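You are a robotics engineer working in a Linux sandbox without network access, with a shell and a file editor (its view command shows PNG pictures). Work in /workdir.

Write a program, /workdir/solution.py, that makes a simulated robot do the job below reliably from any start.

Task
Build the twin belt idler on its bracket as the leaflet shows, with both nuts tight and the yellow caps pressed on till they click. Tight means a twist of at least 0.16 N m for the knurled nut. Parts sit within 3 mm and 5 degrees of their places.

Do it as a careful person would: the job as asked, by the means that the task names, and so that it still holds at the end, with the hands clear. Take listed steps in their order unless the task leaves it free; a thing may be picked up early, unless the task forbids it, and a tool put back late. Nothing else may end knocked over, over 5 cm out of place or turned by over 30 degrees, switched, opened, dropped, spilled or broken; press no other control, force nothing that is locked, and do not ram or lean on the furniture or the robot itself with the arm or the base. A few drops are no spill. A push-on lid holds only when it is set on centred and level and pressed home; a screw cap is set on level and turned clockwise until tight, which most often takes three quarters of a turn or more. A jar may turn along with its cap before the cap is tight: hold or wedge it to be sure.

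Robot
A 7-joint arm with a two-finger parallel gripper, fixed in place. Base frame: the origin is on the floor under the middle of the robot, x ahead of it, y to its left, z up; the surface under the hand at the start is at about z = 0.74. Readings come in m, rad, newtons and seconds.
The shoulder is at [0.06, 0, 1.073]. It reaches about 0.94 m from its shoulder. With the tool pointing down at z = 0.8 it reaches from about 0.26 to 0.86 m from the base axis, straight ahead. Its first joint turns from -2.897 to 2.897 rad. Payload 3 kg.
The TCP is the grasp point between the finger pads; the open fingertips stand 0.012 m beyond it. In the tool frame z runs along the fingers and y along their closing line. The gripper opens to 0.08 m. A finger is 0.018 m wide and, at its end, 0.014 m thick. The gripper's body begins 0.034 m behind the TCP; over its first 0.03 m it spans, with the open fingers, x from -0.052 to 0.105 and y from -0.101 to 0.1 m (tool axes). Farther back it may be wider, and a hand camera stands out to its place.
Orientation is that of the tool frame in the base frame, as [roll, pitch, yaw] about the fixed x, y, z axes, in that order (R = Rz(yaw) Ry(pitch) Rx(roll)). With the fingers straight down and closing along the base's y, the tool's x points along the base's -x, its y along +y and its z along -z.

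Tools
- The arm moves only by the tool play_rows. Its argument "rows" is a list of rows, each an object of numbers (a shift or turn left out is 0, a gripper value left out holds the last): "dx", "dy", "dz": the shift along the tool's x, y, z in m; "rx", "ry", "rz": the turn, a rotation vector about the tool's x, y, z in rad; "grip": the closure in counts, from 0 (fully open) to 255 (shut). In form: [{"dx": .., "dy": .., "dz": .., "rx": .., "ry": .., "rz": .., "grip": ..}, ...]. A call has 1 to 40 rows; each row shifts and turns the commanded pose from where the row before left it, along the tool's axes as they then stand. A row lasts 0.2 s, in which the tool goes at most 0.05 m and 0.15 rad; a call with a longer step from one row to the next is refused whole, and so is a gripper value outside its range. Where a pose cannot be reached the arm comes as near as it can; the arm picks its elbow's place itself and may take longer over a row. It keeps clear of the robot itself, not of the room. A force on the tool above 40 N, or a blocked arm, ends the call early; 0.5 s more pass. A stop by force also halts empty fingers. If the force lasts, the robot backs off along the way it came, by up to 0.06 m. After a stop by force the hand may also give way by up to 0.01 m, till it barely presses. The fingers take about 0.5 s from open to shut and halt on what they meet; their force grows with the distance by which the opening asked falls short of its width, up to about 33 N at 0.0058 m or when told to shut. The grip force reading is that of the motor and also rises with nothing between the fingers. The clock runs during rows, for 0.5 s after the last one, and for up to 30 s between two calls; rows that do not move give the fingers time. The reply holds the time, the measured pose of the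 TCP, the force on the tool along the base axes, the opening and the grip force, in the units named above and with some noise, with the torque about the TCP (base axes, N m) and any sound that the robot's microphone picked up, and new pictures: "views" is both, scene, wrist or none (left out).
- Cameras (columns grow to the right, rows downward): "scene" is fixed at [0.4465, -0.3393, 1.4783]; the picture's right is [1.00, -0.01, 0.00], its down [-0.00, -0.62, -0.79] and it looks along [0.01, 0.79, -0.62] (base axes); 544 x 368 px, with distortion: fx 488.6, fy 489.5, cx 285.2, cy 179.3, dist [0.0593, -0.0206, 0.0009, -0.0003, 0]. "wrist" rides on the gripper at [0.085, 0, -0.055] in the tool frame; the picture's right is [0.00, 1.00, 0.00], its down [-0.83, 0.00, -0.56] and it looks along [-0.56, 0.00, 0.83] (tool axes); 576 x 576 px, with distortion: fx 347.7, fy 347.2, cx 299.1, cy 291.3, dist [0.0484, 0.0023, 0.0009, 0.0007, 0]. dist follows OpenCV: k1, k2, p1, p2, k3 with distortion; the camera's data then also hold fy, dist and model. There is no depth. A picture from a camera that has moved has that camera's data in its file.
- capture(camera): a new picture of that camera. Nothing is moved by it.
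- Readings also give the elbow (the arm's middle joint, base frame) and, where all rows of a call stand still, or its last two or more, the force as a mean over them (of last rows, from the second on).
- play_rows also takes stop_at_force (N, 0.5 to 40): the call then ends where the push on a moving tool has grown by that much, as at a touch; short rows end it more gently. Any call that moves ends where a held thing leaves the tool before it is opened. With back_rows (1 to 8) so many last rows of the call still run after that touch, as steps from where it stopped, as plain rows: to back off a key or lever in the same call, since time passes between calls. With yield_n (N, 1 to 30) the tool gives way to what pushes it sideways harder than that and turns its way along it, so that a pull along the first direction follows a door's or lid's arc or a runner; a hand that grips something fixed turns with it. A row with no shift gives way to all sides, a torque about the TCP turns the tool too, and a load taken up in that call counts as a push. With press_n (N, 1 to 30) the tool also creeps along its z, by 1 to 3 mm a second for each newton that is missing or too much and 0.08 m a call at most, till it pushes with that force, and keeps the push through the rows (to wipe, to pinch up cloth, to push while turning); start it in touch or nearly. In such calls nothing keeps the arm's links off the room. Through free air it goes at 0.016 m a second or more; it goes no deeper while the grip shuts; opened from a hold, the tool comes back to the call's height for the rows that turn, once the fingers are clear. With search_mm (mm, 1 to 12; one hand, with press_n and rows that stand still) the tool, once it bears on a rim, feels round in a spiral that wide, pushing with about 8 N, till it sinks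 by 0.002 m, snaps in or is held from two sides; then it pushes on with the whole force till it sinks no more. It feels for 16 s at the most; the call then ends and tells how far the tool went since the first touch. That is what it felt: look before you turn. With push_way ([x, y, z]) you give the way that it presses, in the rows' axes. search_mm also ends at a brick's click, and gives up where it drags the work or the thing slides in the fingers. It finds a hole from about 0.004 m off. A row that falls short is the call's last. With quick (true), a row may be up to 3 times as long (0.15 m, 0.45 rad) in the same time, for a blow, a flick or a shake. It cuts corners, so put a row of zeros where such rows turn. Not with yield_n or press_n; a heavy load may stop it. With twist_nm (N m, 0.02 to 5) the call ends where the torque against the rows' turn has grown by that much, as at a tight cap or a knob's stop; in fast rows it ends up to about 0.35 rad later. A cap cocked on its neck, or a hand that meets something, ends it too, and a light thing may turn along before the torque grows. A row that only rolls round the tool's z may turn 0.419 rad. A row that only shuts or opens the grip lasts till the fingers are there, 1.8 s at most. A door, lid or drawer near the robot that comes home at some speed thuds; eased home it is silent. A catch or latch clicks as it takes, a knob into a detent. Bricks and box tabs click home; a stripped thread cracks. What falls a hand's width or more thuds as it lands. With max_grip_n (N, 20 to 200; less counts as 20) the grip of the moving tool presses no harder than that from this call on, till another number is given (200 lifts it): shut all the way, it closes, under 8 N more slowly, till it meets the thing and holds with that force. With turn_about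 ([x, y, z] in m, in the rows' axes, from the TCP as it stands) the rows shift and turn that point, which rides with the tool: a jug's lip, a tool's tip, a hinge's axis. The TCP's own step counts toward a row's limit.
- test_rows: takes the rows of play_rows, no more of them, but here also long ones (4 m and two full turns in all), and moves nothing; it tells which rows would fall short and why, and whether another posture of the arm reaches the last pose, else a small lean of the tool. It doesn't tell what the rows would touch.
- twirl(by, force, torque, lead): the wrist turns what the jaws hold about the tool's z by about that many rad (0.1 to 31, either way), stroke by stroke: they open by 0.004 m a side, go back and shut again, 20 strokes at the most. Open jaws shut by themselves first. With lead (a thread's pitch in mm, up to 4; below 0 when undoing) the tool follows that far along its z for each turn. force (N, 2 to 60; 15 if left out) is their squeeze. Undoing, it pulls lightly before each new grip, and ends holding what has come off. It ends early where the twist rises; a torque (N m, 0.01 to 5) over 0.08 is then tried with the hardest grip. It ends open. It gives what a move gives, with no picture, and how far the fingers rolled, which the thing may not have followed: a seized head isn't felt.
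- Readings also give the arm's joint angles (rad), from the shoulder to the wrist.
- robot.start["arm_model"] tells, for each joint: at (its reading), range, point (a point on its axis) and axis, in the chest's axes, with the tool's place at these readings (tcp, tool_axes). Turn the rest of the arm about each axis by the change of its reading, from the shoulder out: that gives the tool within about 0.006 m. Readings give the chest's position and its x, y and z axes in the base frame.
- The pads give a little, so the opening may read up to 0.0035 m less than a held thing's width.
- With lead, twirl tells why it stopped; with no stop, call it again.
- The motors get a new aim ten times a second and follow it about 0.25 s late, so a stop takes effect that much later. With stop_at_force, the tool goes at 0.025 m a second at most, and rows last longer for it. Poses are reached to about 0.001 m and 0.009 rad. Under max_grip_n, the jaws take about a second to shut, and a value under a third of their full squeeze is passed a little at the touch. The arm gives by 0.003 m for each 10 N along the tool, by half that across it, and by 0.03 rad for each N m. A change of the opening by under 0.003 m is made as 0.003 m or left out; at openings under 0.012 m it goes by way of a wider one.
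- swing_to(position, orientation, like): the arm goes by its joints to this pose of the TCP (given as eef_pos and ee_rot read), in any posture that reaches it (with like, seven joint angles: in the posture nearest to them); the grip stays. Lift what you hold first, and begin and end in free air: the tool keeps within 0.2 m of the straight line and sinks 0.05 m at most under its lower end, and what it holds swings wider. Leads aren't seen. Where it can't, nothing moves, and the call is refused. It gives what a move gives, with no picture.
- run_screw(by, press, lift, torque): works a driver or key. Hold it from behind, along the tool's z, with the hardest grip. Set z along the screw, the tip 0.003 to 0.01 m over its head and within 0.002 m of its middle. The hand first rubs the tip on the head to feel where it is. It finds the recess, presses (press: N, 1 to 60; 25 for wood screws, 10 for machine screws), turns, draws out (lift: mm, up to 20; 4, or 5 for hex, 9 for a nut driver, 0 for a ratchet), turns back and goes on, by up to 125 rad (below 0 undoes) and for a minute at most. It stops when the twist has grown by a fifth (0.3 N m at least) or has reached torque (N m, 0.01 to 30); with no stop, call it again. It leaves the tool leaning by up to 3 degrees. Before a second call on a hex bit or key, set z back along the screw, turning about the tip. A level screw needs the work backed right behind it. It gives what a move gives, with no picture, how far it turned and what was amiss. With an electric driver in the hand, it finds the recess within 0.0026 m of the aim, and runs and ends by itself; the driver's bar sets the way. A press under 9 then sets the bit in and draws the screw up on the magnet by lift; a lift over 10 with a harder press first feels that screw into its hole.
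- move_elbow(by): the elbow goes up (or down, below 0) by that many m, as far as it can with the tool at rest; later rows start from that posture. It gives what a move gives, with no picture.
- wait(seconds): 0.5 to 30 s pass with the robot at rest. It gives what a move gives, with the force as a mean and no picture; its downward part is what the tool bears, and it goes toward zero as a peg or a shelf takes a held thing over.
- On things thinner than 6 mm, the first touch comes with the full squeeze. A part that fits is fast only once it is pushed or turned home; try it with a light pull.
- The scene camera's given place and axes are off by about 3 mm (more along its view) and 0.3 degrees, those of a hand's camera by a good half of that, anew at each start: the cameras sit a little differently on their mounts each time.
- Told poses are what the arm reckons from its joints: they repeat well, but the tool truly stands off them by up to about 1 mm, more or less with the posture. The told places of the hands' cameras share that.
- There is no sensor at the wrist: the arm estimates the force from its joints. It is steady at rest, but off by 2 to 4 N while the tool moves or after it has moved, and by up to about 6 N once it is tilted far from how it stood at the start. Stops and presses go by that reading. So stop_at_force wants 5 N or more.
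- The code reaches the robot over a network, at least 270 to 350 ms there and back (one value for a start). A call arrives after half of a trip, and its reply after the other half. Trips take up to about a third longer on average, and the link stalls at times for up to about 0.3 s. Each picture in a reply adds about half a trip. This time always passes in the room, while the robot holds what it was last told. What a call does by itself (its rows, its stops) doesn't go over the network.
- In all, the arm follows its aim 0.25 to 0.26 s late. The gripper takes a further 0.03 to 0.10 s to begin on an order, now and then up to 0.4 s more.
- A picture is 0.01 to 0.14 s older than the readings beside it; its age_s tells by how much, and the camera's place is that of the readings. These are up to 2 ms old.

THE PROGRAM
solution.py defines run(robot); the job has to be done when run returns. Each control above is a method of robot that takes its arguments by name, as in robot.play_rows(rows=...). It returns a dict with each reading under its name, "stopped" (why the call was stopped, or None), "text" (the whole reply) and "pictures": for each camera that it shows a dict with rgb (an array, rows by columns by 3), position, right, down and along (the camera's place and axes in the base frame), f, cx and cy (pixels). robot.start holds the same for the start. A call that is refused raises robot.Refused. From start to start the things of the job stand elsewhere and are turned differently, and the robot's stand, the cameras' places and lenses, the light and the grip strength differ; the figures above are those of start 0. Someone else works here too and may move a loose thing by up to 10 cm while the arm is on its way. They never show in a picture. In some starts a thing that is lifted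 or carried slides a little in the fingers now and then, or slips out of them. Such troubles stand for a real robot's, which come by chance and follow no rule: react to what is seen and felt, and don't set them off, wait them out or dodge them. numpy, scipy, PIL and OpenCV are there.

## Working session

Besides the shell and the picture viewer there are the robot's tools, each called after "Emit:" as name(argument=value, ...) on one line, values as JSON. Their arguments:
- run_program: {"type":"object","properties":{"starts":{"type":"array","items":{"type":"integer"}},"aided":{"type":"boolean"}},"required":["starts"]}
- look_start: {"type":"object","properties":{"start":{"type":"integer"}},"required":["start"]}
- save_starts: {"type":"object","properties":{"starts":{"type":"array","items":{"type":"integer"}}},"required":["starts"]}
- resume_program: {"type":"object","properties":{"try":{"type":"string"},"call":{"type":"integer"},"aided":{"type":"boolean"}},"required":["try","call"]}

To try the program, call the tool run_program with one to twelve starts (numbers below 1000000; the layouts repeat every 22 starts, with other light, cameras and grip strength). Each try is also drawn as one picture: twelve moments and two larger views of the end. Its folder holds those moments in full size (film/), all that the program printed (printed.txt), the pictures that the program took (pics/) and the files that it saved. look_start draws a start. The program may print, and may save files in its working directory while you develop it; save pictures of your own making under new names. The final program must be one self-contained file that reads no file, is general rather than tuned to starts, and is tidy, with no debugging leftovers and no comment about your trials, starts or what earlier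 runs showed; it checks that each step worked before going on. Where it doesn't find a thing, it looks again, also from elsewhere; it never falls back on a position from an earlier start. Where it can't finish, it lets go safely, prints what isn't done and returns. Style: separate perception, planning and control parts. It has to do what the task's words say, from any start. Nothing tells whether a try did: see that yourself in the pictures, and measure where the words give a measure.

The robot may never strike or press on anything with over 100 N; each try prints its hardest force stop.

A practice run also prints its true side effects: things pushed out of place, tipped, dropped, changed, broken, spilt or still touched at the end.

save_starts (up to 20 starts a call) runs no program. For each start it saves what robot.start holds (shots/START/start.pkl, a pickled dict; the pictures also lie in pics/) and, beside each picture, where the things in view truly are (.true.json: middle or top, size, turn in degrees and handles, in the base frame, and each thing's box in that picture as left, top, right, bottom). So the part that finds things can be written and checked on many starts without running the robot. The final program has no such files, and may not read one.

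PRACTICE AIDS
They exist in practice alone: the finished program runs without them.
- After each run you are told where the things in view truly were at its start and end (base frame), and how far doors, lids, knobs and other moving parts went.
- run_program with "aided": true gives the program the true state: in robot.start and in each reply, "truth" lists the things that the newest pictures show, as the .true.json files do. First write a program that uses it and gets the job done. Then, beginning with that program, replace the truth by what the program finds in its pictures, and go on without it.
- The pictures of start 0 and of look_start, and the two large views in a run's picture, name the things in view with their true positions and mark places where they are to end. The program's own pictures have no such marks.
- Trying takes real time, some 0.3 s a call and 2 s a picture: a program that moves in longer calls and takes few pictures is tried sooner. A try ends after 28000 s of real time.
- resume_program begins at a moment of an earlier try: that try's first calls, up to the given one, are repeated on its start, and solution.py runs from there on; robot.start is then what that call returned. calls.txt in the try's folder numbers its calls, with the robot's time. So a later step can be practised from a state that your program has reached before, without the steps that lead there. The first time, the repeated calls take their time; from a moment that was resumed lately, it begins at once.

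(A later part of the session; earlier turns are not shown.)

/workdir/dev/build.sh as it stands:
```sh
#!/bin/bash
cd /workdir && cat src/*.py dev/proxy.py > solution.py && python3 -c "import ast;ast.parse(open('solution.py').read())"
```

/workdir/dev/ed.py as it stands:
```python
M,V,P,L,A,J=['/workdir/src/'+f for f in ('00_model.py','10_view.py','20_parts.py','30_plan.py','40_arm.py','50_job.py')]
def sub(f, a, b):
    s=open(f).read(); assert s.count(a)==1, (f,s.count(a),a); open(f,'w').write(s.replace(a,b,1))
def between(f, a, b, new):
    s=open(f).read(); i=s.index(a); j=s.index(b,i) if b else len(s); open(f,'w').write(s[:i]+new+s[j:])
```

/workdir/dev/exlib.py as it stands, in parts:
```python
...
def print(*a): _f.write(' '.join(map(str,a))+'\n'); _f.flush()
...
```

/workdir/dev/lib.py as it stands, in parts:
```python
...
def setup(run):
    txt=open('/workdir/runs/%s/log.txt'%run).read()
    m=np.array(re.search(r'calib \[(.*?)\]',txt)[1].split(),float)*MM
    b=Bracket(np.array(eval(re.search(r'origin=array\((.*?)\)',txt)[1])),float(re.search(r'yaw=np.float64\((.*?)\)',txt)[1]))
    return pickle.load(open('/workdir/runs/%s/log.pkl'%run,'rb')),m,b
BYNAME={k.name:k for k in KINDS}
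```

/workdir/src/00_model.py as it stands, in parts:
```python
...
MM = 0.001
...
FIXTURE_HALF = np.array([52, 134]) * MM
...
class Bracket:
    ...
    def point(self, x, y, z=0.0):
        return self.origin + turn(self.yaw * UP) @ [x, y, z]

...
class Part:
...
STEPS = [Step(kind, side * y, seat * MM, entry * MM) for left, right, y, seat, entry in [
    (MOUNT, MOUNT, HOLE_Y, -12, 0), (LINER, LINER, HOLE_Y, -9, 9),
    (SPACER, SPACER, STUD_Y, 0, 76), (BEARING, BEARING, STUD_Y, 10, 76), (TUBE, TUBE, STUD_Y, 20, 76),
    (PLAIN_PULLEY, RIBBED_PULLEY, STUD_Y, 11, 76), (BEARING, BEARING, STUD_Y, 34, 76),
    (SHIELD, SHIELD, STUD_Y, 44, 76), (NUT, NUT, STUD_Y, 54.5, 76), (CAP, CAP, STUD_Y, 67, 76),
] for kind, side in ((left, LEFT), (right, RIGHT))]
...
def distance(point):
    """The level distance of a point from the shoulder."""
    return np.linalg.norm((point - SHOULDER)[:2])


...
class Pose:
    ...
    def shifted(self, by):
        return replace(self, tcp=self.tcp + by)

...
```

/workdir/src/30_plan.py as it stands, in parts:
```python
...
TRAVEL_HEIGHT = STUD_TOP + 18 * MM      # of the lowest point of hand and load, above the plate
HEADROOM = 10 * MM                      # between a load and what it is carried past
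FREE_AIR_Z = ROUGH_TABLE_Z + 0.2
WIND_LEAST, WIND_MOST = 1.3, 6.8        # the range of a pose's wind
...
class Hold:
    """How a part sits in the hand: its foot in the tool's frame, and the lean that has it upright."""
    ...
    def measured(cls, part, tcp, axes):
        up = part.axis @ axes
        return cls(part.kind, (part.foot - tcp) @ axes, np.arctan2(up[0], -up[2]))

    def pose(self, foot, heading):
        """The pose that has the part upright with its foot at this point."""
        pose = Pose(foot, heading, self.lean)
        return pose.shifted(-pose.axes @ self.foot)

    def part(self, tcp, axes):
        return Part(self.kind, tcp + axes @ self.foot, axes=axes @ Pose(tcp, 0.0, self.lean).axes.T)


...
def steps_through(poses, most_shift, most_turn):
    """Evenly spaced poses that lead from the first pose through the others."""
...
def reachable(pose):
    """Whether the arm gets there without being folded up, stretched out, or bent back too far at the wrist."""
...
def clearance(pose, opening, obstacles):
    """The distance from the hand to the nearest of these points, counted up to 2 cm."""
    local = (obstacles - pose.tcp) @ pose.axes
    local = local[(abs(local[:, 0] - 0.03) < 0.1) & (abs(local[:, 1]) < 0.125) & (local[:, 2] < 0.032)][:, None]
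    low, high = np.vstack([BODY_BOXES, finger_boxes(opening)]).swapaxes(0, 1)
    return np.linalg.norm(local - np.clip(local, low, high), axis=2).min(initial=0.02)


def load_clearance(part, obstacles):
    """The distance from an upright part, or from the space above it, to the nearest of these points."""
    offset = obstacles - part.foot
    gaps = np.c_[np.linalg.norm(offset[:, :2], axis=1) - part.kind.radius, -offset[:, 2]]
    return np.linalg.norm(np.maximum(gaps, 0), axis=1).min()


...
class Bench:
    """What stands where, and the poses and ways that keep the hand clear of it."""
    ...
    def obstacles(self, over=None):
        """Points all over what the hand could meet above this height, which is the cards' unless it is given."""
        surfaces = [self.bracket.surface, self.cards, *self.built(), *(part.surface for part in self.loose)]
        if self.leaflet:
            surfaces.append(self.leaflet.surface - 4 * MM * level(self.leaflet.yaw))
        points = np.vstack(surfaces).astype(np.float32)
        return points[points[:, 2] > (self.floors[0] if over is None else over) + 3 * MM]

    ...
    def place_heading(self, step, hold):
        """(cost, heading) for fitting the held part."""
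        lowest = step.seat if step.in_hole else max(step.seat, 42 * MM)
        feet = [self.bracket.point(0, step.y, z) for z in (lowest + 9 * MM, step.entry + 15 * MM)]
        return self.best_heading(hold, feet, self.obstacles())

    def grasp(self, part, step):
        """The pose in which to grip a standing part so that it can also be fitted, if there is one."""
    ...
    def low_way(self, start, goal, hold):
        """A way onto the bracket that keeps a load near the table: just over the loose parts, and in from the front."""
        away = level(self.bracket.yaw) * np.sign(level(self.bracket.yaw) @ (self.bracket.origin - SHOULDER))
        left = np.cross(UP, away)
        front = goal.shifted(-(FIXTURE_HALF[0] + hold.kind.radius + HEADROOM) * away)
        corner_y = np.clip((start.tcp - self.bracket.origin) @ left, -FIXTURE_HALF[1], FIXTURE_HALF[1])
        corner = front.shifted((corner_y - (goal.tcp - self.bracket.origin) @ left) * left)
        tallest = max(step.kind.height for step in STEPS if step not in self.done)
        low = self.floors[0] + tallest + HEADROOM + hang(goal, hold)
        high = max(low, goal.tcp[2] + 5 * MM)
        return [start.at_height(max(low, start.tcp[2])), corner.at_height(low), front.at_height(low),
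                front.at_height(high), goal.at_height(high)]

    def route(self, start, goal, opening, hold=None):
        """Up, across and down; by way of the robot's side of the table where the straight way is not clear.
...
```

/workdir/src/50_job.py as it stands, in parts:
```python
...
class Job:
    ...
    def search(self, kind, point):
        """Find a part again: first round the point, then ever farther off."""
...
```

```bash
cd /workdir && cat > dev/t_low.py <<'E'
from lib import *
from numpy import array
from multiprocessing import Pool
def one(f):
    txt=open(f).read()
    b=Bracket(np.array(eval(re.search(r'origin=array\((.*?)\)',txt)[1])),float(re.search(r'yaw=np.float64\((.*?)\)',txt)[1]))
    l=[x for x in txt.split('\n') if x.startswith('survey')][-1]
    i=l.index(" [('"); leaf=eval(l[7:i]); parts=eval(l[i:])
    B=Bench(b,leaf); B.loose=[Part(BYNAME[n],np.array(p)) for n,p,_ in parts]; out=[]; T=0
    for s in STEPS:
        c=[p for p in B.loose if p.kind is s.kind]
        if not c: continue
        p=max(c,key=lambda p:distance(p.foot)); B.loose.remove(p); P=B.grasp(p,s); h=Hold.measured(p,P.tcp,P.axes)
        hd=B.place_heading(s,h)[1]; G=h.pose(b.point(0,s.y,s.entry+12*MM),hd)
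        t=time.time(); w=B.route(P,G,s.kind.width,h); T=max(T,time.time()-t)
        lw=B.low_way(P,G,h); st=steps_through(lw,.01,.06); ob=B.obstacles()
        lr=min(load_clearance(h.part(q.tcp,q.axes),ob) for q in st); hr=min(clearance(q,s.kind.width,ob) if reachable(q) else -1e-3 for q in st)
        out.append('%s%.0f/%.0f'%('' if len(w)==6 else '!'+s.kind.name[:3]+'(w%.1f)'%(G.wind-P.wind),lr*1e3,hr*1e3)); B.done.append(s)
    return f[14:26]+' '+' '.join(out)+' %.2fs'%T
with Pool(4) as p:
    for r in p.map(one,sorted(glob.glob('/workdir/runs/04[68]*/log.txt'))): print(r)
E
cd dev && time python3 t_low.py
```

```text
046_start379 22/12 28/13 10/11 17/13 17/17 17/18 17/20 17/20 17/16 17/17 17/20 17/20 15/17 17/20 15/19 17/20 13/15 17/19 !cap(w0.0)10/6 !cap(w0.0)17/6 0.10s
046_start512 28/13 28/12 10/13 19/11 17/17 17/18 17/20 17/20 17/16 17/16 17/20 17/20 15/17 17/17 13/17 13/17 12/15 17/19 !cap(w0.0)10/6 !cap(w0.0)17/6 0.10s
046_start513 27/13 28/12 10/13 19/11 17/17 17/18 17/20 17/20 17/16 17/16 17/20 17/20 14/17 17/18 15/20 17/20 12/15 17/19 !cap(w-0.0)9/6 !cap(w0.0)17/6 0.11s
046_start514 21/12 28/13 10/11 19/12 17/17 17/18 17/20 17/20 17/16 17/17 17/20 17/20 15/18 17/20 13/19 17/20 12/15 17/19 !cap(w0.0)10/6 !cap(w0.0)17/6 0.09s
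046_start515 22/12 28/13 10/11 19/13 17/17 17/18 17/20 17/20 17/16 17/17 17/20 17/20 15/17 17/20 13/17 17/20 17/17 17/19 !cap(w0.0)10/6 !cap(w0.0)17/6 0.07s
046_start516 21/13 28/12 10/13 19/11 17/17 17/18 17/20 17/20 17/16 17/16 17/20 17/20 15/17 17/20 13/18 13/18 17/16 17/19 !cap(w0.0)10/6 !cap(w0.0)17/6 0.09s
046_start517 28/13 28/12 10/13 17/11 17/17 17/18 17/20 17/20 17/16 17/16 17/20 17/20 15/17 17/20 15/19 17/20 12/15 17/19 !cap(w0.0)10/6 !cap(w0.0)17/6 0.11s
046_start518 28/13 28/12 10/13 19/12 17/17 17/18 17/20 17/20 17/16 17/16 17/20 17/20 15/17 17/17 13/19 17/20 12/15 17/19 !cap(w0.0)10/6 !cap(w0.0)17/6 0.09s
046_start519 25/13 28/12 10/13 19/11 17/17 17/18 17/20 17/20 17/16 17/16 17/20 17/20 15/17 17/17 15/20 17/20 12/15 17/19 !cap(w0.0)10/6 !cap(w0.0)17/6 0.10s
046_start520 25/13 28/12 10/13 19/11 17/17 17/18 17/20 17/20 17/16 17/16 17/20 17/20 15/17 17/19 15/20 17/20 11/14 17/19 !cap(w0.0)10/6 !cap(w0.0)17/6 0.07s
046_start521 27/13 28/12 10/13 19/11 17/17 17/18 17/20 17/20 17/16 17/16 17/20 17/20 15/17 17/18 15/19 17/20 12/15 17/19 !cap(w0.0)10/6 !cap(w0.0)17/6 0.09s
046_start522 28/13 28/12 10/13 11/11 17/17 17/18 17/20 17/20 17/16 17/16 17/20 17/20 15/17 17/17 15/19 17/20 13/16 17/19 !cap(w0.0)10/6 !cap(w0.0)17/6 0.10s
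048_start523 28/13 28/12 10/13 19/11 17/17 17/18 17/20 17/20 17/16 17/16 17/20 17/20 16/17 17/17 13/19 17/20 12/15 17/19 !cap(w-0.0)10/6 !cap(w0.0)17/6 0.09s
048_start524 21/13 28/12 10/13 19/11 17/17 17/18 17/20 17/20 17/16 17/16 17/20 17/20 15/17 17/20 17/20 12/19 17/16 17/19 !cap(w0.0)10/6 !cap(w0.0)17/6 0.09s
048_start525 28/13 28/12 10/13 19/12 17/17 17/18 17/20 17/20 17/16 17/16 17/20 17/20 15/17 17/18 15/19 17/20 12/15 17/19 !cap(w0.0)10/6 !cap(w0.0)17/6 0.09s
048_start526 28/13 28/12 10/13 19/11 17/17 17/18 17/20 17/20 17/16 17/16 17/20 17/20 15/17 17/17 13/20 17/20 12/15 17/19 !cap(w-0.0)10/6 !cap(w0.0)17/6 0.11s
048_start527 22/13 28/12 10/13 19/11 17/17 17/18 17/20 17/20 17/16 17/16 17/19 17/20 16/17 17/20 13/17 17/20 11/14 17/19 !cap(w0.0)10/6 !cap(w0.0)17/6 0.09s
048_start528 22/13 28/12 10/12 19/12 17/17 17/18 17/20 17/20 17/16 17/16 17/20 17/20 15/17 17/20 13/17 13/17 17/16 17/19 !cap(w0.0)10/6 !cap(w0.0)17/6 0.09s
048_start529 23/13 28/12 11/12 19/12 17/17 17/18 17/20 17/20 17/16 17/16 17/20 17/20 16/17 17/19 15/19 17/20 12/15 17/19 !cap(w0.0)10/6 !cap(w0.0)17/6 0.20s
048_start530 28/13 28/12 10/13 19/11 17/17 17/18 17/20 17/20 17/16 17/16 17/20 17/20 15/17 17/20 13/18 13/18 17/16 17/19 !cap(w0.0)10/6 !cap(w0.0)17/6 0.09s
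048_start531 23/13 28/12 10/13 19/11 17/17 17/18 17/20 17/20 17/16 17/16 17/20 17/20 15/17 17/19 15/20 17/20 12/15 17/19 !cap(w0.0)10/6 !cap(w0.0)17/6 0.10s
048_start532 21/13 28/12 10/13 19/11 17/17 17/18 17/20 17/20 17/16 17/16 17/20 17/20 15/17 17/20 12/17 12/17 17/16 17/19 !cap(w0.0)10/6 !cap(w0.0)17/6 0.06s
048_start536 21/12 28/13 10/11 19/13 17/17 17/18 17/20 17/20 17/16 17/17 17/20 17/20 15/17 17/20 13/18 17/20 12/15 17/19 !cap(w0.0)10/6 !cap(w0.0)17/6 0.16s
048_start537 22/12 28/13 10/11 19/13 17/17 17/18 17/20 17/20 17/16 17/17 17/20 17/20 15/18 17/20 13/18 17/20 17/17 17/19 !cap(w0.0)10/6 !cap(w0.0)17/6 0.06s
real	0m16.229s
user	0m31.179s
sys	0m0.204s
```

```bash
cd /workdir && cat > dev/e61.py <<'E'
from ed import *
sub(L,'''        front = goal.shifted(-(FIXTURE_HALF[0] + hold.kind.radius + HEADROOM) * away)
''','''        front = goal.shifted(-FRONT_LANE * away)
''')
sub(L,'''HEADROOM = 10 * MM                      # between a load and what it is carried past
''','''HEADROOM = 10 * MM                      # between a load that is carried low and the loose parts
FRONT_LANE = 90 * MM                    # how far before the studs such a load passes and rises
''')
E
cd dev && python3 e61.py && python3 t_low.py | cut -c1-150 | awk 'NR%4==0 || /!/' && ./build.sh
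```

```text
046_start514 21/12 28/13 10/11 19/12 17/20 17/20 17/20 17/20 17/20 17/20 17/20 17/20 15/18 17/20 13/18 17/20 12/15 17/20 10/15 17/20 0.06s
046_start518 28/13 28/12 10/13 19/12 17/20 17/20 17/20 17/20 17/20 17/20 17/20 17/20 15/17 17/19 13/19 17/20 12/15 17/20 10/15 17/20 0.07s
046_start522 28/13 28/12 10/13 16/11 17/20 17/20 17/20 17/20 17/20 17/20 17/20 17/20 16/17 17/19 15/19 17/20 12/16 17/20 10/15 17/20 0.06s
048_start526 28/13 28/12 10/13 19/11 17/20 17/20 17/20 17/20 17/20 17/20 17/20 17/20 15/18 17/18 13/19 17/20 12/15 17/20 10/15 17/20 0.08s
048_start530 28/13 28/12 11/13 19/11 17/20 17/20 17/20 17/20 17/20 17/20 17/20 17/20 16/18 17/20 13/18 13/18 17/20 17/20 10/15 17/20 0.07s
048_start537 23/12 28/13 10/11 19/13 17/20 17/20 17/20 17/20 17/20 17/20 17/20 17/20 15/18 17/20 13/18 16/20 17/20 17/20 10/15 17/20 0.06s
```

Emit:
run_program(starts=[541,547,518,529,524,514,544,545,558,309,221,213])

```text
start 541: the program ran to its end; ended at 841 s after 303 calls; force stops 0; side effects: none; picture: runs/050_start541/film.png
truly, at the start (base frame, m): spacer ring middle [0.142, 0.755, 0.753], turned -50.0 degrees; ball bearing middle [0.198, 0.813, 0.753], turned -50.0 degrees; ball bearing middle [0.278, 0.717, 0.753], turned -50.0 degrees; distance tube middle [0.219, 0.663, 0.755], turned -50.0 degrees; plain pulley middle [0.671, 0.425, 0.764], turned -46.0 degrees; dust shield middle [0.613, 0.368, 0.753], turned -46.0 degrees; rubber mount middle [0.29, 0.827, 0.758], turned -50.0 degrees; mount liner middle [0.799, 0.311, 0.761], turned -46.0 degrees; spacer ring middle [0.18, 0.709, 0.753], turned -50.0 degrees; ball bearing middle [0.238, 0.765, 0.753], turned -50.0 degrees; ball bearing middle [0.317, 0.67, 0.753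], turned -50.0 degrees; distance tube middle [0.254, 0.621, 0.755], turned -50.0 degrees; ribbed pulley middle [0.734, 0.36, 0.764], turned -46.0 degrees; dust shield middle [0.672, 0.307, 0.753], turned -46.0 degrees; rubber mount middle [0.348, 0.758, 0.758], turned -50.0 degrees; mount liner middle [0.756, 0.27, 0.761], turned -46.0 degrees
truly, at the end (base frame, m): plain pulley middle [0.457, 0.589, 0.789], turned -25.0 degrees; dust shield middle [0.517, 0.529, 0.811], turned -31.0 degrees; rubber mount middle [0.421, 0.626, 0.76], turned -99.0 degrees; mount liner middle [0.421, 0.625, 0.766], turned -37.0 degrees; ribbed pulley middle [0.517, 0.529, 0.789], turned -25.0 degrees; dust shield middle [0.458, 0.589, 0.811], turned -17.0 degrees; rubber mount middle [0.553, 0.492, 0.76], turned -57.0 degrees; mount liner middle [0.553, 0.492, 0.766], turned -9.0 degrees; knurled nut middle [0.517, 0.529, 0.823], turned -30.0 degrees; thread cap middle [0.517, 0.529, 0.836], turned -19.0 degrees; knurled nut middle [0.458, 0.589, 0.823], turned -18.0 degrees; thread cap middle [0.458, 0.589, 0.836], turned -8.0 degrees; idler bracket middle [0.488, 0.559, 0.793], turned -45.0 degrees; idler leaflet middle [0.602, 0.803, 0.873], turned -43.0 degrees; pulley parts board middle [0.671, 0.313, 0.75], turned -46.0 degrees; bearing parts board middle [0.254, 0.738, 0.744], turned -50.0 degrees
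left bearing: the bearing slipped out of the fingers
The idler is built: both nuts are tight and both caps have clicked.

start 547: the program ran to its end; ended at 934 s after 333 calls; force stops 0; side effects: none; picture: runs/050_start547/film.png
truly, at the start (base frame, m): spacer ring middle [0.105, 0.665, 0.753], turned -18.0 degrees; ball bearing middle [0.122, 0.744, 0.753], turned -18.0 degrees; ball bearing middle [0.24, 0.706, 0.753], turned -18.0 degrees; distance tube middle [0.219, 0.628, 0.755], turned -18.0 degrees; plain pulley middle [0.649, 0.427, 0.764], turned -48.0 degrees; dust shield middle [0.588, 0.373, 0.753], turned -48.0 degrees; rubber mount middle [0.192, 0.805, 0.758], turned -18.0 degrees; mount liner middle [0.772, 0.309, 0.761], turned -48.0 degrees; spacer ring middle [0.162, 0.647, 0.753], turned -18.0 degrees; ball bearing middle [0.181, 0.725, 0.753], turned -18.0 degrees; ball bearing middle [0.299, 0.687, 0.753], turned -18.0 degrees; distance tube middle [0.271, 0.611, 0.755], turned -18.0 degrees; ribbed pulley middle [0.709, 0.36, 0.764], turned -48.0 degrees; dust shield middle [0.645, 0.309, 0.753], turned -48.0 degrees; rubber mount middle [0.278, 0.777, 0.758], turned -18.0 degrees; mount liner middle [0.727, 0.269, 0.761], turned -48.0 degrees
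truly, at the end (base frame, m): plain pulley middle [0.458, 0.589, 0.789], turned -28.0 degrees; dust shield middle [0.517, 0.529, 0.811], turned -35.0 degrees; rubber mount middle [0.421, 0.626, 0.76], turned -73.0 degrees; mount liner middle [0.421, 0.626, 0.766], turned -42.0 degrees; ribbed pulley middle [0.517, 0.529, 0.789], turned -28.0 degrees; dust shield middle [0.458, 0.589, 0.811], turned -20.0 degrees; rubber mount middle [0.554, 0.492, 0.76], turned -30.0 degrees; mount liner middle [0.554, 0.493, 0.766], turned -14.0 degrees; knurled nut middle [0.517, 0.529, 0.823], turned -35.0 degrees; thread cap middle [0.517, 0.529, 0.836], turned 151.0 degrees; knurled nut middle [0.458, 0.589, 0.823], turned -22.0 degrees; thread cap middle [0.458, 0.589, 0.836], turned -10.0 degrees; idler bracket middle [0.488, 0.559, 0.793], turned -45.0 degrees; idler leaflet middle [0.694, 0.646, 0.873], turned -46.0 degrees; pulley parts board middle [0.645, 0.316, 0.75], turned -48.0 degrees; bearing parts board middle [0.208, 0.711, 0.744], turned -18.0 degrees
right spacer: the spacer slipped out of the fingers
right cap: the cap slipped out of the fingers
The idler is built: both nuts are tight and both caps have clicked.

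start 518: the program ran to its end; ended at 1011 s after 346 calls; force stops 0; side effects: none; picture: runs/050_start518/film.png
truly, at the start (base frame, m): spacer ring middle [0.123, 0.686, 0.753], turned -27.0 degrees; ball bearing middle [0.153, 0.761, 0.753], turned -27.0 degrees; ball bearing middle [0.263, 0.703, 0.753], turned -27.0 degrees; distance tube middle [0.23, 0.631, 0.755], turned -27.0 degrees; plain pulley middle [0.672, 0.419, 0.764], turned -55.0 degrees; dust shield middle [0.605, 0.372, 0.753], turned -55.0 degrees; rubber mount middle [0.233, 0.809, 0.758], turned -27.0 degrees; mount liner middle [0.78, 0.287, 0.761], turned -55.0 degrees; spacer ring middle [0.176, 0.658, 0.753], turned -27.0 degrees; ball bearing middle [0.208, 0.732, 0.753], turned -27.0 degrees; ball bearing middle [0.318, 0.675, 0.753], turned -27.0 degrees; distance tube middle [0.278, 0.605, 0.755], turned -27.0 degrees; ribbed pulley middle [0.724, 0.345, 0.764], turned -55.0 degrees; dust shield middle [0.654, 0.302, 0.753], turned -55.0 degrees; rubber mount middle [0.312, 0.768, 0.758], turned -27.0 degrees; mount liner middle [0.731, 0.252, 0.761], turned -55.0 degrees
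truly, at the end (base frame, m): plain pulley middle [0.458, 0.588, 0.789], turned -33.0 degrees; dust shield middle [0.517, 0.529, 0.811], turned -40.0 degrees; rubber mount middle [0.421, 0.625, 0.76], turned -80.0 degrees; mount liner middle [0.421, 0.625, 0.766], turned -45.0 degrees; ribbed pulley middle [0.517, 0.529, 0.789], turned -33.0 degrees; dust shield middle [0.458, 0.588, 0.811], turned -26.0 degrees; rubber mount middle [0.554, 0.492, 0.76], turned -38.0 degrees; mount liner middle [0.554, 0.492, 0.766], turned -18.0 degrees; knurled nut middle [0.517, 0.529, 0.823], turned -42.0 degrees; thread cap middle [0.458, 0.588, 0.836], turned -22.0 degrees; knurled nut middle [0.458, 0.588, 0.823], turned -24.0 degrees; thread cap middle [0.517, 0.529, 0.836], turned 10.0 degrees; idler bracket middle [0.488, 0.558, 0.793], turned -45.0 degrees; idler leaflet middle [0.628, 0.766, 0.873], turned -54.0 degrees; pulley parts board middle [0.655, 0.308, 0.75], turned -55.0 degrees; bearing parts board middle [0.233, 0.713, 0.744], turned -28.0 degrees
right tube: the tube slipped out of the fingers
right nut: the nut slipped out of the fingers
left cap: the cap slipped out of the fingers
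left cap: the cap slipped out of the fingers
The idler is built: both nuts are tight and both caps have clicked.

start 529: the program ran to its end; ended at 809 s after 297 calls; force stops 0; side effects: none; picture: runs/050_start529/film.png
truly, at the start (base frame, m): spacer ring middle [0.103, 0.747, 0.753], turned -44.0 degrees; ball bearing middle [0.153, 0.81, 0.753], turned -44.0 degrees; ball bearing middle [0.242, 0.725, 0.753], turned -44.0 degrees; distance tube middle [0.19, 0.664, 0.755], turned -44.0 degrees; plain pulley middle [0.646, 0.423, 0.764], turned -46.0 degrees; dust shield middle [0.586, 0.366, 0.753], turned -46.0 degrees; rubber mount middle [0.243, 0.835, 0.758], turned -44.0 degrees; mount liner middle [0.772, 0.308, 0.761], turned -46.0 degrees; spacer ring middle [0.147, 0.706, 0.753], turned -44.0 degrees; ball bearing middle [0.198, 0.768, 0.753], turned -44.0 degrees; ball bearing middle [0.287, 0.682, 0.753], turned -44.0 degrees; distance tube middle [0.23, 0.626, 0.755], turned -44.0 degrees; ribbed pulley middle [0.708, 0.358, 0.764], turned -46.0 degrees; dust shield middle [0.645, 0.305, 0.753], turned -46.0 degrees; rubber mount middle [0.308, 0.773, 0.758], turned -44.0 degrees; mount liner middle [0.728, 0.267, 0.761], turned -46.0 degrees
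truly, at the end (base frame, m): plain pulley middle [0.458, 0.589, 0.789], turned -27.0 degrees; dust shield middle [0.517, 0.529, 0.811], turned -32.0 degrees; rubber mount middle [0.421, 0.626, 0.76], turned -89.0 degrees; mount liner middle [0.422, 0.626, 0.766], turned -39.0 degrees; ribbed pulley middle [0.517, 0.529, 0.789], turned -26.0 degrees; dust shield middle [0.458, 0.589, 0.811], turned -18.0 degrees; rubber mount middle [0.553, 0.492, 0.76], turned -53.0 degrees; mount liner middle [0.553, 0.492, 0.766], turned -12.0 degrees; knurled nut middle [0.517, 0.529, 0.823], turned -33.0 degrees; thread cap middle [0.517, 0.529, 0.836], turned -21.0 degrees; knurled nut middle [0.458, 0.589, 0.823], turned -19.0 degrees; thread cap middle [0.458, 0.589, 0.836], turned -8.0 degrees; idler bracket middle [0.488, 0.559, 0.793], turned -45.0 degrees; idler leaflet middle [0.726, 0.604, 0.873], turned -39.0 degrees; pulley parts board middle [0.645, 0.311, 0.75], turned -46.0 degrees; bearing parts board middle [0.216, 0.743, 0.744], turned -44.0 degrees
right tube: the tube slipped out of the fingers
The idler is built: both nuts are tight and both caps have clicked.

start 524: the program ran to its end; ended at 882 s after 307 calls; force stops 0; side effects: none; picture: runs/050_start524/film.png
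truly, at the start (base frame, m): spacer ring middle [0.089, 0.785, 0.753], turned -65.0 degrees; ball bearing middle [0.158, 0.826, 0.753], turned -65.0 degrees; ball bearing middle [0.21, 0.713, 0.753], turned -65.0 degrees; distance tube middle [0.139, 0.676, 0.755], turned -65.0 degrees; plain pulley middle [0.699, 0.379, 0.764], turned -67.0 degrees; dust shield middle [0.624, 0.346, 0.753], turned -67.0 degrees; rubber mount middle [0.251, 0.816, 0.758], turned -65.0 degrees; mount liner middle [0.778, 0.228, 0.761], turned -67.0 degrees; spacer ring middle [0.114, 0.731, 0.753], turned -65.0 degrees; ball bearing middle [0.184, 0.77, 0.753], turned -65.0 degrees; ball bearing middle [0.236, 0.657, 0.753], turned -65.0 degrees; distance tube middle [0.162, 0.626, 0.755], turned -65.0 degrees; ribbed pulley middle [0.735, 0.297, 0.764], turned -67.0 degrees; dust shield middle [0.658, 0.268, 0.753], turned -67.0 degrees; rubber mount middle [0.289, 0.734, 0.758], turned -65.0 degrees; mount liner middle [0.723, 0.204, 0.761], turned -67.0 degrees
truly, at the end (base frame, m): plain pulley middle [0.459, 0.589, 0.789], turned -40.0 degrees; dust shield middle [0.458, 0.588, 0.811], turned -42.0 degrees; rubber mount middle [0.422, 0.625, 0.76], turned -118.0 degrees; mount liner middle [0.422, 0.625, 0.766], turned -53.0 degrees; ribbed pulley middle [0.518, 0.529, 0.789], turned -46.0 degrees; dust shield middle [0.517, 0.529, 0.811], turned -42.0 degrees; rubber mount middle [0.554, 0.492, 0.76], turned -91.0 degrees; mount liner middle [0.554, 0.492, 0.766], turned -27.0 degrees; knurled nut middle [0.458, 0.589, 0.823], turned -44.0 degrees; thread cap middle [0.517, 0.529, 0.836], turned -39.0 degrees; knurled nut middle [0.517, 0.529, 0.823], turned -46.0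 degrees; thread cap middle [0.458, 0.589, 0.836], turned -27.0 degrees; idler bracket middle [0.488, 0.559, 0.793], turned -45.0 degrees; idler leaflet middle [0.635, 0.781, 0.873], turned -42.0 degrees; pulley parts board middle [0.659, 0.275, 0.75], turned -67.0 degrees; bearing parts board middle [0.192, 0.739, 0.744], turned -65.0 degrees
right rubber mount: the rubber mount is no longer where it was
The idler is built: both nuts are tight and both caps have clicked.

start 514: the program ran to its end; ended at 945 s after 332 calls; force stops 0; side effects: none; picture: runs/050_start514/film.png
truly, at the start (base frame, m): spacer ring middle [0.631, 0.476, 0.753], turned -100.0 degrees; ball bearing middle [0.711, 0.469, 0.753], turned -100.0 degrees; ball bearing middle [0.689, 0.347, 0.753], turned -100.0 degrees; distance tube middle [0.609, 0.358, 0.755], turned -100.0 degrees; plain pulley middle [0.809, -0.166, 0.764], turned -83.0 degrees; dust shield middle [0.727, -0.176, 0.753], turned -83.0 degrees; rubber mount middle [0.781, 0.408, 0.758], turned -100.0 degrees; mount liner middle [0.841, -0.334, 0.761], turned -83.0 degrees; spacer ring middle [0.62, 0.417, 0.753], turned -100.0 degrees; ball bearing middle [0.7, 0.408, 0.753], turned -100.0 degrees; ball bearing middle [0.678, 0.286, 0.753], turned -100.0 degrees; distance tube middle [0.599, 0.304, 0.755], turned -100.0 degrees; ribbed pulley middle [0.819, -0.256, 0.764], turned -83.0 degrees; dust shield middle [0.737, -0.26, 0.753], turned -83.0 degrees; rubber mount middle [0.765, 0.319, 0.758], turned -100.0 degrees; mount liner middle [0.781, -0.341, 0.761], turned -83.0 degrees
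truly, at the end (base frame, m): plain pulley middle [0.74, 0.092, 0.789], turned -63.0 degrees; dust shield middle [0.74, 0.008, 0.811], turned -68.0 degrees; rubber mount middle [0.74, 0.144, 0.76], turned -145.0 degrees; mount liner middle [0.74, 0.143, 0.766], turned -78.0 degrees; ribbed pulley middle [0.74, 0.008, 0.789], turned -64.0 degrees; dust shield middle [0.74, 0.092, 0.811], turned -55.0 degrees; rubber mount middle [0.74, -0.044, 0.76], turned -106.0 degrees; mount liner middle [0.74, -0.044, 0.766], turned -45.0 degrees; knurled nut middle [0.74, 0.008, 0.823], turned -27.0 degrees; thread cap middle [0.74, 0.008, 0.836], turned -56.0 degrees; knurled nut middle [0.74, 0.092, 0.823], turned -53.0 degrees; thread cap middle [0.74, 0.092, 0.836], turned -45.0 degrees; idler bracket middle [0.74, 0.05, 0.793], turned -90.0 degrees; idler leaflet middle [1.01, -0.021, 0.873], turned -88.0 degrees; pulley parts board middle [0.741, -0.255, 0.75], turned -83.0 degrees; bearing parts board middle [0.689, 0.379, 0.744], turned -100.0 degrees
left spacer: the spacer is no longer where it was
left spacer: the spacer slipped out of the fingers
left bearing: the bearing slipped out of the fingers
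right nut: the nut slipped out of the fingers
The idler is built: both nuts are tight and both caps have clicked.

start 544: the program ran to its end; ended at 840 s after 301 calls; force stops 0; side effects: none; picture: runs/050_start544/film.png
truly, at the start (base frame, m): spacer ring middle [0.119, 0.708, 0.753], turned -26.0 degrees; ball bearing middle [0.147, 0.783, 0.753], turned -26.0 degrees; ball bearing middle [0.258, 0.728, 0.753], turned -26.0 degrees; distance tube middle [0.227, 0.655, 0.755], turned -26.0 degrees; plain pulley middle [0.645, 0.386, 0.764], turned -34.0 degrees; dust shield middle [0.599, 0.319, 0.753], turned -34.0 degrees; mount liner middle [0.792, 0.3, 0.761], turned -34.0 degrees; spacer ring middle [0.173, 0.681, 0.753], turned -26.0 degrees; ball bearing middle [0.203, 0.756, 0.753], turned -26.0 degrees; ball bearing middle [0.314, 0.701, 0.753], turned -26.0 degrees; distance tube middle [0.276, 0.631, 0.755], turned -26.0 degrees; ribbed pulley middle [0.72, 0.335, 0.764], turned -34.0 degrees; dust shield middle [0.669, 0.271, 0.753], turned -34.0 degrees; rubber mount middle [0.306, 0.794, 0.758], turned -26.0 degrees; mount liner middle [0.758, 0.251, 0.761], turned -34.0 degrees; knurled nut middle [0.547, 0.264, 0.754], turned -34.0 degrees
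truly, at the end (base frame, m): plain pulley middle [0.459, 0.588, 0.789], turned -11.0 degrees; dust shield middle [0.517, 0.528, 0.811], turned -15.0 degrees; rubber mount middle [0.422, 0.625, 0.76], turned -79.0 degrees; mount liner middle [0.421, 0.624, 0.766], turned -18.0 degrees; ribbed pulley middle [0.518, 0.528, 0.789], turned -13.0 degrees; dust shield middle [0.458, 0.588, 0.811], turned -2.0 degrees; rubber mount middle [0.554, 0.492, 0.76], turned -39.0 degrees; mount liner middle [0.554, 0.492, 0.766], turned -2.0 degrees; knurled nut middle [0.518, 0.528, 0.823], turned -14.0 degrees; thread cap middle [0.518, 0.528, 0.836], turned -3.0 degrees; knurled nut middle [0.458, 0.588, 0.823], turned -2.0 degrees; thread cap middle [0.458, 0.588, 0.836], turned 7.0 degrees; idler bracket middle [0.488, 0.558, 0.793], turned -45.0 degrees; idler leaflet middle [0.658, 0.74, 0.873], turned -53.0 degrees; pulley parts board middle [0.667, 0.277, 0.75], turned -34.0 degrees; bearing parts board middle [0.228, 0.738, 0.744], turned -26.0 degrees
right shield: the fingers missed the shield
The idler is built: both nuts are tight and both caps have clicked.

start 545: the program ran to its end; ended at 841 s after 308 calls; force stops 0; side effects: none; picture: runs/050_start545/film.png
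truly, at the start (base frame, m): ball bearing middle [0.142, 0.78, 0.753], turned -24.0 degrees; ball bearing middle [0.255, 0.729, 0.753], turned -24.0 degrees; distance tube middle [0.226, 0.655, 0.755], turned -24.0 degrees; plain pulley middle [0.691, 0.44, 0.764], turned -45.0 degrees; dust shield middle [0.633, 0.382, 0.753], turned -45.0 degrees; rubber mount middle [0.219, 0.833, 0.758], turned -24.0 degrees; mount liner middle [0.819, 0.328, 0.761], turned -45.0 degrees; spacer ring middle [0.171, 0.679, 0.753], turned -24.0 degrees; ball bearing middle [0.199, 0.755, 0.753], turned -24.0 degrees; ball bearing middle [0.312, 0.704, 0.753], turned -24.0 degrees; distance tube middle [0.276, 0.632, 0.755], turned -24.0 degrees; ribbed pulley middle [0.754, 0.376, 0.764], turned -45.0 degrees; dust shield middle [0.693, 0.322, 0.753], turned -45.0 degrees; rubber mount middle [0.301, 0.796, 0.758], turned -24.0 degrees; mount liner middle [0.777, 0.286, 0.761], turned -45.0 degrees; knurled nut middle [0.572, 0.339, 0.754], turned -45.0 degrees
truly, at the end (base frame, m): plain pulley middle [0.458, 0.589, 0.789], turned -24.0 degrees; dust shield middle [0.517, 0.529, 0.811], turned -30.0 degrees; rubber mount middle [0.421, 0.626, 0.76], turned -75.0 degrees; mount liner middle [0.421, 0.625, 0.766], turned -32.0 degrees; ribbed pulley middle [0.517, 0.529, 0.789], turned -25.0 degrees; dust shield middle [0.458, 0.589, 0.811], turned -16.0 degrees; rubber mount middle [0.554, 0.492, 0.76], turned -34.0 degrees; mount liner middle [0.554, 0.492, 0.766], turned -10.0 degrees; knurled nut middle [0.517, 0.529, 0.823], turned -30.0 degrees; thread cap middle [0.517, 0.529, 0.836], turned -18.0 degrees; knurled nut middle [0.458, 0.589, 0.823], turned -17.0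 degrees; thread cap middle [0.458, 0.589, 0.836], turned -8.0 degrees; idler bracket middle [0.488, 0.559, 0.793], turned -45.0 degrees; idler leaflet middle [0.59, 0.799, 0.873], turned -46.0 degrees; pulley parts board middle [0.692, 0.329, 0.75], turned -45.0 degrees; bearing parts board middle [0.225, 0.737, 0.744], turned -24.0 degrees
left bearing: the bearing slipped out of the fingers
The idler is built: both nuts are tight and both caps have clicked.

start 558: the program ran to its end; ended at 971 s after 329 calls; force stops 0; side effects: none; picture: runs/050_start558/film.png
truly, at the start (base frame, m): spacer ring middle [0.631, 0.476, 0.753], turned -100.0 degrees; ball bearing middle [0.711, 0.469, 0.753], turned -100.0 degrees; ball bearing middle [0.689, 0.347, 0.753], turned -100.0 degrees; distance tube middle [0.609, 0.358, 0.755], turned -100.0 degrees; plain pulley middle [0.809, -0.166, 0.764], turned -83.0 degrees; dust shield middle [0.727, -0.176, 0.753], turned -83.0 degrees; rubber mount middle [0.781, 0.408, 0.758], turned -100.0 degrees; mount liner middle [0.841, -0.334, 0.761], turned -83.0 degrees; spacer ring middle [0.62, 0.417, 0.753], turned -100.0 degrees; ball bearing middle [0.7, 0.408, 0.753], turned -100.0 degrees; ball bearing middle [0.678, 0.286, 0.753], turned -100.0 degrees; distance tube middle [0.599, 0.304, 0.755], turned -100.0 degrees; ribbed pulley middle [0.819, -0.256, 0.764], turned -83.0 degrees; dust shield middle [0.737, -0.26, 0.753], turned -83.0 degrees; rubber mount middle [0.765, 0.319, 0.758], turned -100.0 degrees; mount liner middle [0.781, -0.341, 0.761], turned -83.0 degrees
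truly, at the end (base frame, m): plain pulley middle [0.741, 0.091, 0.789], turned -64.0 degrees; dust shield middle [0.74, 0.008, 0.811], turned -67.0 degrees; rubber mount middle [0.741, 0.143, 0.76], turned -146.0 degrees; mount liner middle [0.74, 0.143, 0.766], turned -71.0 degrees; ribbed pulley middle [0.74, 0.007, 0.789], turned -64.0 degrees; dust shield middle [0.74, 0.091, 0.811], turned -57.0 degrees; rubber mount middle [0.74, -0.044, 0.76], turned -108.0 degrees; mount liner middle [0.74, -0.044, 0.766], turned -43.0 degrees; knurled nut middle [0.74, 0.092, 0.823], turned -60.0 degrees; thread cap middle [0.74, 0.008, 0.836], turned -57.0 degrees; knurled nut middle [0.74, 0.008, 0.823], turned 9.0 degrees; thread cap middle [0.74, 0.092, 0.836], turned -45.0 degrees; idler bracket middle [0.74, 0.05, 0.793], turned -90.0 degrees; idler leaflet middle [1.01, -0.021, 0.873], turned -88.0 degrees; pulley parts board middle [0.741, -0.255, 0.75], turned -83.0 degrees; bearing parts board middle [0.69, 0.379, 0.744], turned -100.0 degrees
right shield: the shield slipped out of the fingers
left nut: the nut slipped out of the fingers
The idler is built: both nuts are tight and both caps have clicked.

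start 309: the program ran to its end; ended at 779 s after 289 calls; force stops 0; side effects: none; picture: runs/050_start309/film.png
truly, at the start (base frame, m): spacer ring middle [0.103, 0.747, 0.753], turned -44.0 degrees; ball bearing middle [0.153, 0.81, 0.753], turned -44.0 degrees; ball bearing middle [0.242, 0.725, 0.753], turned -44.0 degrees; distance tube middle [0.19, 0.664, 0.755], turned -44.0 degrees; plain pulley middle [0.646, 0.423, 0.764], turned -46.0 degrees; dust shield middle [0.586, 0.366, 0.753], turned -46.0 degrees; rubber mount middle [0.243, 0.835, 0.758], turned -44.0 degrees; mount liner middle [0.772, 0.308, 0.761], turned -46.0 degrees; spacer ring middle [0.147, 0.706, 0.753], turned -44.0 degrees; ball bearing middle [0.198, 0.768, 0.753], turned -44.0 degrees; ball bearing middle [0.287, 0.682, 0.753], turned -44.0 degrees; distance tube middle [0.23, 0.626, 0.755], turned -44.0 degrees; ribbed pulley middle [0.708, 0.358, 0.764], turned -46.0 degrees; dust shield middle [0.645, 0.305, 0.753], turned -46.0 degrees; rubber mount middle [0.308, 0.773, 0.758], turned -44.0 degrees; mount liner middle [0.728, 0.267, 0.761], turned -46.0 degrees
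truly, at the end (base frame, m): plain pulley middle [0.457, 0.588, 0.789], turned -28.0 degrees; dust shield middle [0.517, 0.529, 0.811], turned -32.0 degrees; rubber mount middle [0.421, 0.625, 0.76], turned -90.0 degrees; mount liner middle [0.421, 0.625, 0.766], turned -38.0 degrees; ribbed pulley middle [0.517, 0.529, 0.789], turned -26.0 degrees; dust shield middle [0.458, 0.588, 0.811], turned -18.0 degrees; rubber mount middle [0.554, 0.492, 0.76], turned -54.0 degrees; mount liner middle [0.553, 0.492, 0.766], turned -12.0 degrees; knurled nut middle [0.517, 0.529, 0.823], turned -33.0 degrees; thread cap middle [0.517, 0.529, 0.836], turned -20.0 degrees; knurled nut middle [0.458, 0.588, 0.823], turned -19.0 degrees; thread cap middle [0.458, 0.588, 0.836], turned -9.0 degrees; idler bracket middle [0.487, 0.559, 0.793], turned -45.0 degrees; idler leaflet middle [0.726, 0.604, 0.873], turned -39.0 degrees; pulley parts board middle [0.645, 0.311, 0.75], turned -46.0 degrees; bearing parts board middle [0.216, 0.743, 0.744], turned -44.0 degrees
right bearing: the bearing slipped out of the fingers
The idler is built: both nuts are tight and both caps have clicked.

start 221: the program ran to its end; ended at 864 s after 301 calls; force stops 0; side effects: none; picture: runs/050_start221/film.png
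truly, at the start (base frame, m): spacer ring middle [0.103, 0.747, 0.753], turned -44.0 degrees; ball bearing middle [0.153, 0.81, 0.753], turned -44.0 degrees; ball bearing middle [0.242, 0.725, 0.753], turned -44.0 degrees; distance tube middle [0.19, 0.664, 0.755], turned -44.0 degrees; plain pulley middle [0.646, 0.423, 0.764], turned -46.0 degrees; dust shield middle [0.586, 0.366, 0.753], turned -46.0 degrees; rubber mount middle [0.243, 0.835, 0.758], turned -44.0 degrees; mount liner middle [0.772, 0.308, 0.761], turned -46.0 degrees; spacer ring middle [0.147, 0.706, 0.753], turned -44.0 degrees; ball bearing middle [0.198, 0.768, 0.753], turned -44.0 degrees; ball bearing middle [0.287, 0.682, 0.753], turned -44.0 degrees; distance tube middle [0.23, 0.626, 0.755], turned -44.0 degrees; ribbed pulley middle [0.708, 0.358, 0.764], turned -46.0 degrees; dust shield middle [0.645, 0.305, 0.753], turned -46.0 degrees; rubber mount middle [0.308, 0.773, 0.758], turned -44.0 degrees; mount liner middle [0.728, 0.267, 0.761], turned -46.0 degrees
truly, at the end (base frame, m): plain pulley middle [0.458, 0.588, 0.789], turned -26.0 degrees; dust shield middle [0.517, 0.529, 0.811], turned -32.0 degrees; rubber mount middle [0.422, 0.625, 0.76], turned -98.0 degrees; mount liner middle [0.422, 0.624, 0.766], turned -38.0 degrees; ribbed pulley middle [0.517, 0.529, 0.789], turned -26.0 degrees; dust shield middle [0.458, 0.588, 0.811], turned -18.0 degrees; rubber mount middle [0.554, 0.492, 0.76], turned -52.0 degrees; mount liner middle [0.554, 0.492, 0.766], turned -12.0 degrees; knurled nut middle [0.517, 0.528, 0.823], turned -55.0 degrees; thread cap middle [0.517, 0.528, 0.836], turned -21.0 degrees; knurled nut middle [0.458, 0.588, 0.823], turned -19.0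 degrees; thread cap middle [0.458, 0.588, 0.836], turned -9.0 degrees; idler bracket middle [0.488, 0.558, 0.793], turned -45.0 degrees; idler leaflet middle [0.726, 0.604, 0.873], turned -39.0 degrees; pulley parts board middle [0.645, 0.311, 0.75], turned -46.0 degrees; bearing parts board middle [0.216, 0.743, 0.744], turned -44.0 degrees
right tube: the tube is no longer where it was
The idler is built: both nuts are tight and both caps have clicked.

start 213: the program ran to its end; ended at 903 s after 321 calls; force stops 0; side effects: none; picture: runs/050_start213/film.png
truly, at the start (base frame, m): spacer ring middle [0.117, 0.709, 0.753], turned -35.0 degrees; ball bearing middle [0.155, 0.779, 0.753], turned -35.0 degrees; ball bearing middle [0.257, 0.709, 0.753], turned -35.0 degrees; distance tube middle [0.215, 0.641, 0.755], turned -35.0 degrees; plain pulley middle [0.705, 0.409, 0.764], turned -46.0 degrees; dust shield middle [0.647, 0.351, 0.753], turned -46.0 degrees; rubber mount middle [0.24, 0.818, 0.758], turned -35.0 degrees; mount liner middle [0.833, 0.296, 0.761], turned -46.0 degrees; spacer ring middle [0.166, 0.675, 0.753], turned -35.0 degrees; ball bearing middle [0.206, 0.744, 0.753], turned -35.0 degrees; ball bearing middle [0.308, 0.673, 0.753], turned -35.0 degrees; distance tube middle [0.26, 0.609, 0.755], turned -35.0 degrees; ribbed pulley middle [0.768, 0.344, 0.764], turned -46.0 degrees; dust shield middle [0.706, 0.291, 0.753], turned -46.0 degrees; rubber mount middle [0.314, 0.767, 0.758], turned -35.0 degrees; mount liner middle [0.79, 0.254, 0.761], turned -46.0 degrees
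truly, at the end (base frame, m): plain pulley middle [0.458, 0.589, 0.789], turned -22.0 degrees; dust shield middle [0.517, 0.529, 0.811], turned -28.0 degrees; rubber mount middle [0.421, 0.625, 0.76], turned -87.0 degrees; mount liner middle [0.422, 0.625, 0.766], turned -35.0 degrees; ribbed pulley middle [0.517, 0.529, 0.789], turned -22.0 degrees; dust shield middle [0.458, 0.589, 0.811], turned -14.0 degrees; rubber mount middle [0.553, 0.492, 0.76], turned -49.0 degrees; mount liner middle [0.553, 0.492, 0.766], turned -11.0 degrees; knurled nut middle [0.517, 0.529, 0.823], turned -22.0 degrees; thread cap middle [0.517, 0.529, 0.836], turned -14.0 degrees; knurled nut middle [0.458, 0.589, 0.823], turned -14.0 degrees; thread cap middle [0.458, 0.589, 0.836], turned -6.0 degrees; idler bracket middle [0.488, 0.559, 0.793], turned -45.0 degrees; idler leaflet middle [0.599, 0.744, 0.873], turned -46.0 degrees; pulley parts board middle [0.705, 0.297, 0.75], turned -46.0 degrees; bearing parts board middle [0.229, 0.722, 0.744], turned -35.0 degrees
left bearing: the bearing slipped out of the fingers
The idler is built: both nuts are tight and both caps have clicked.
```

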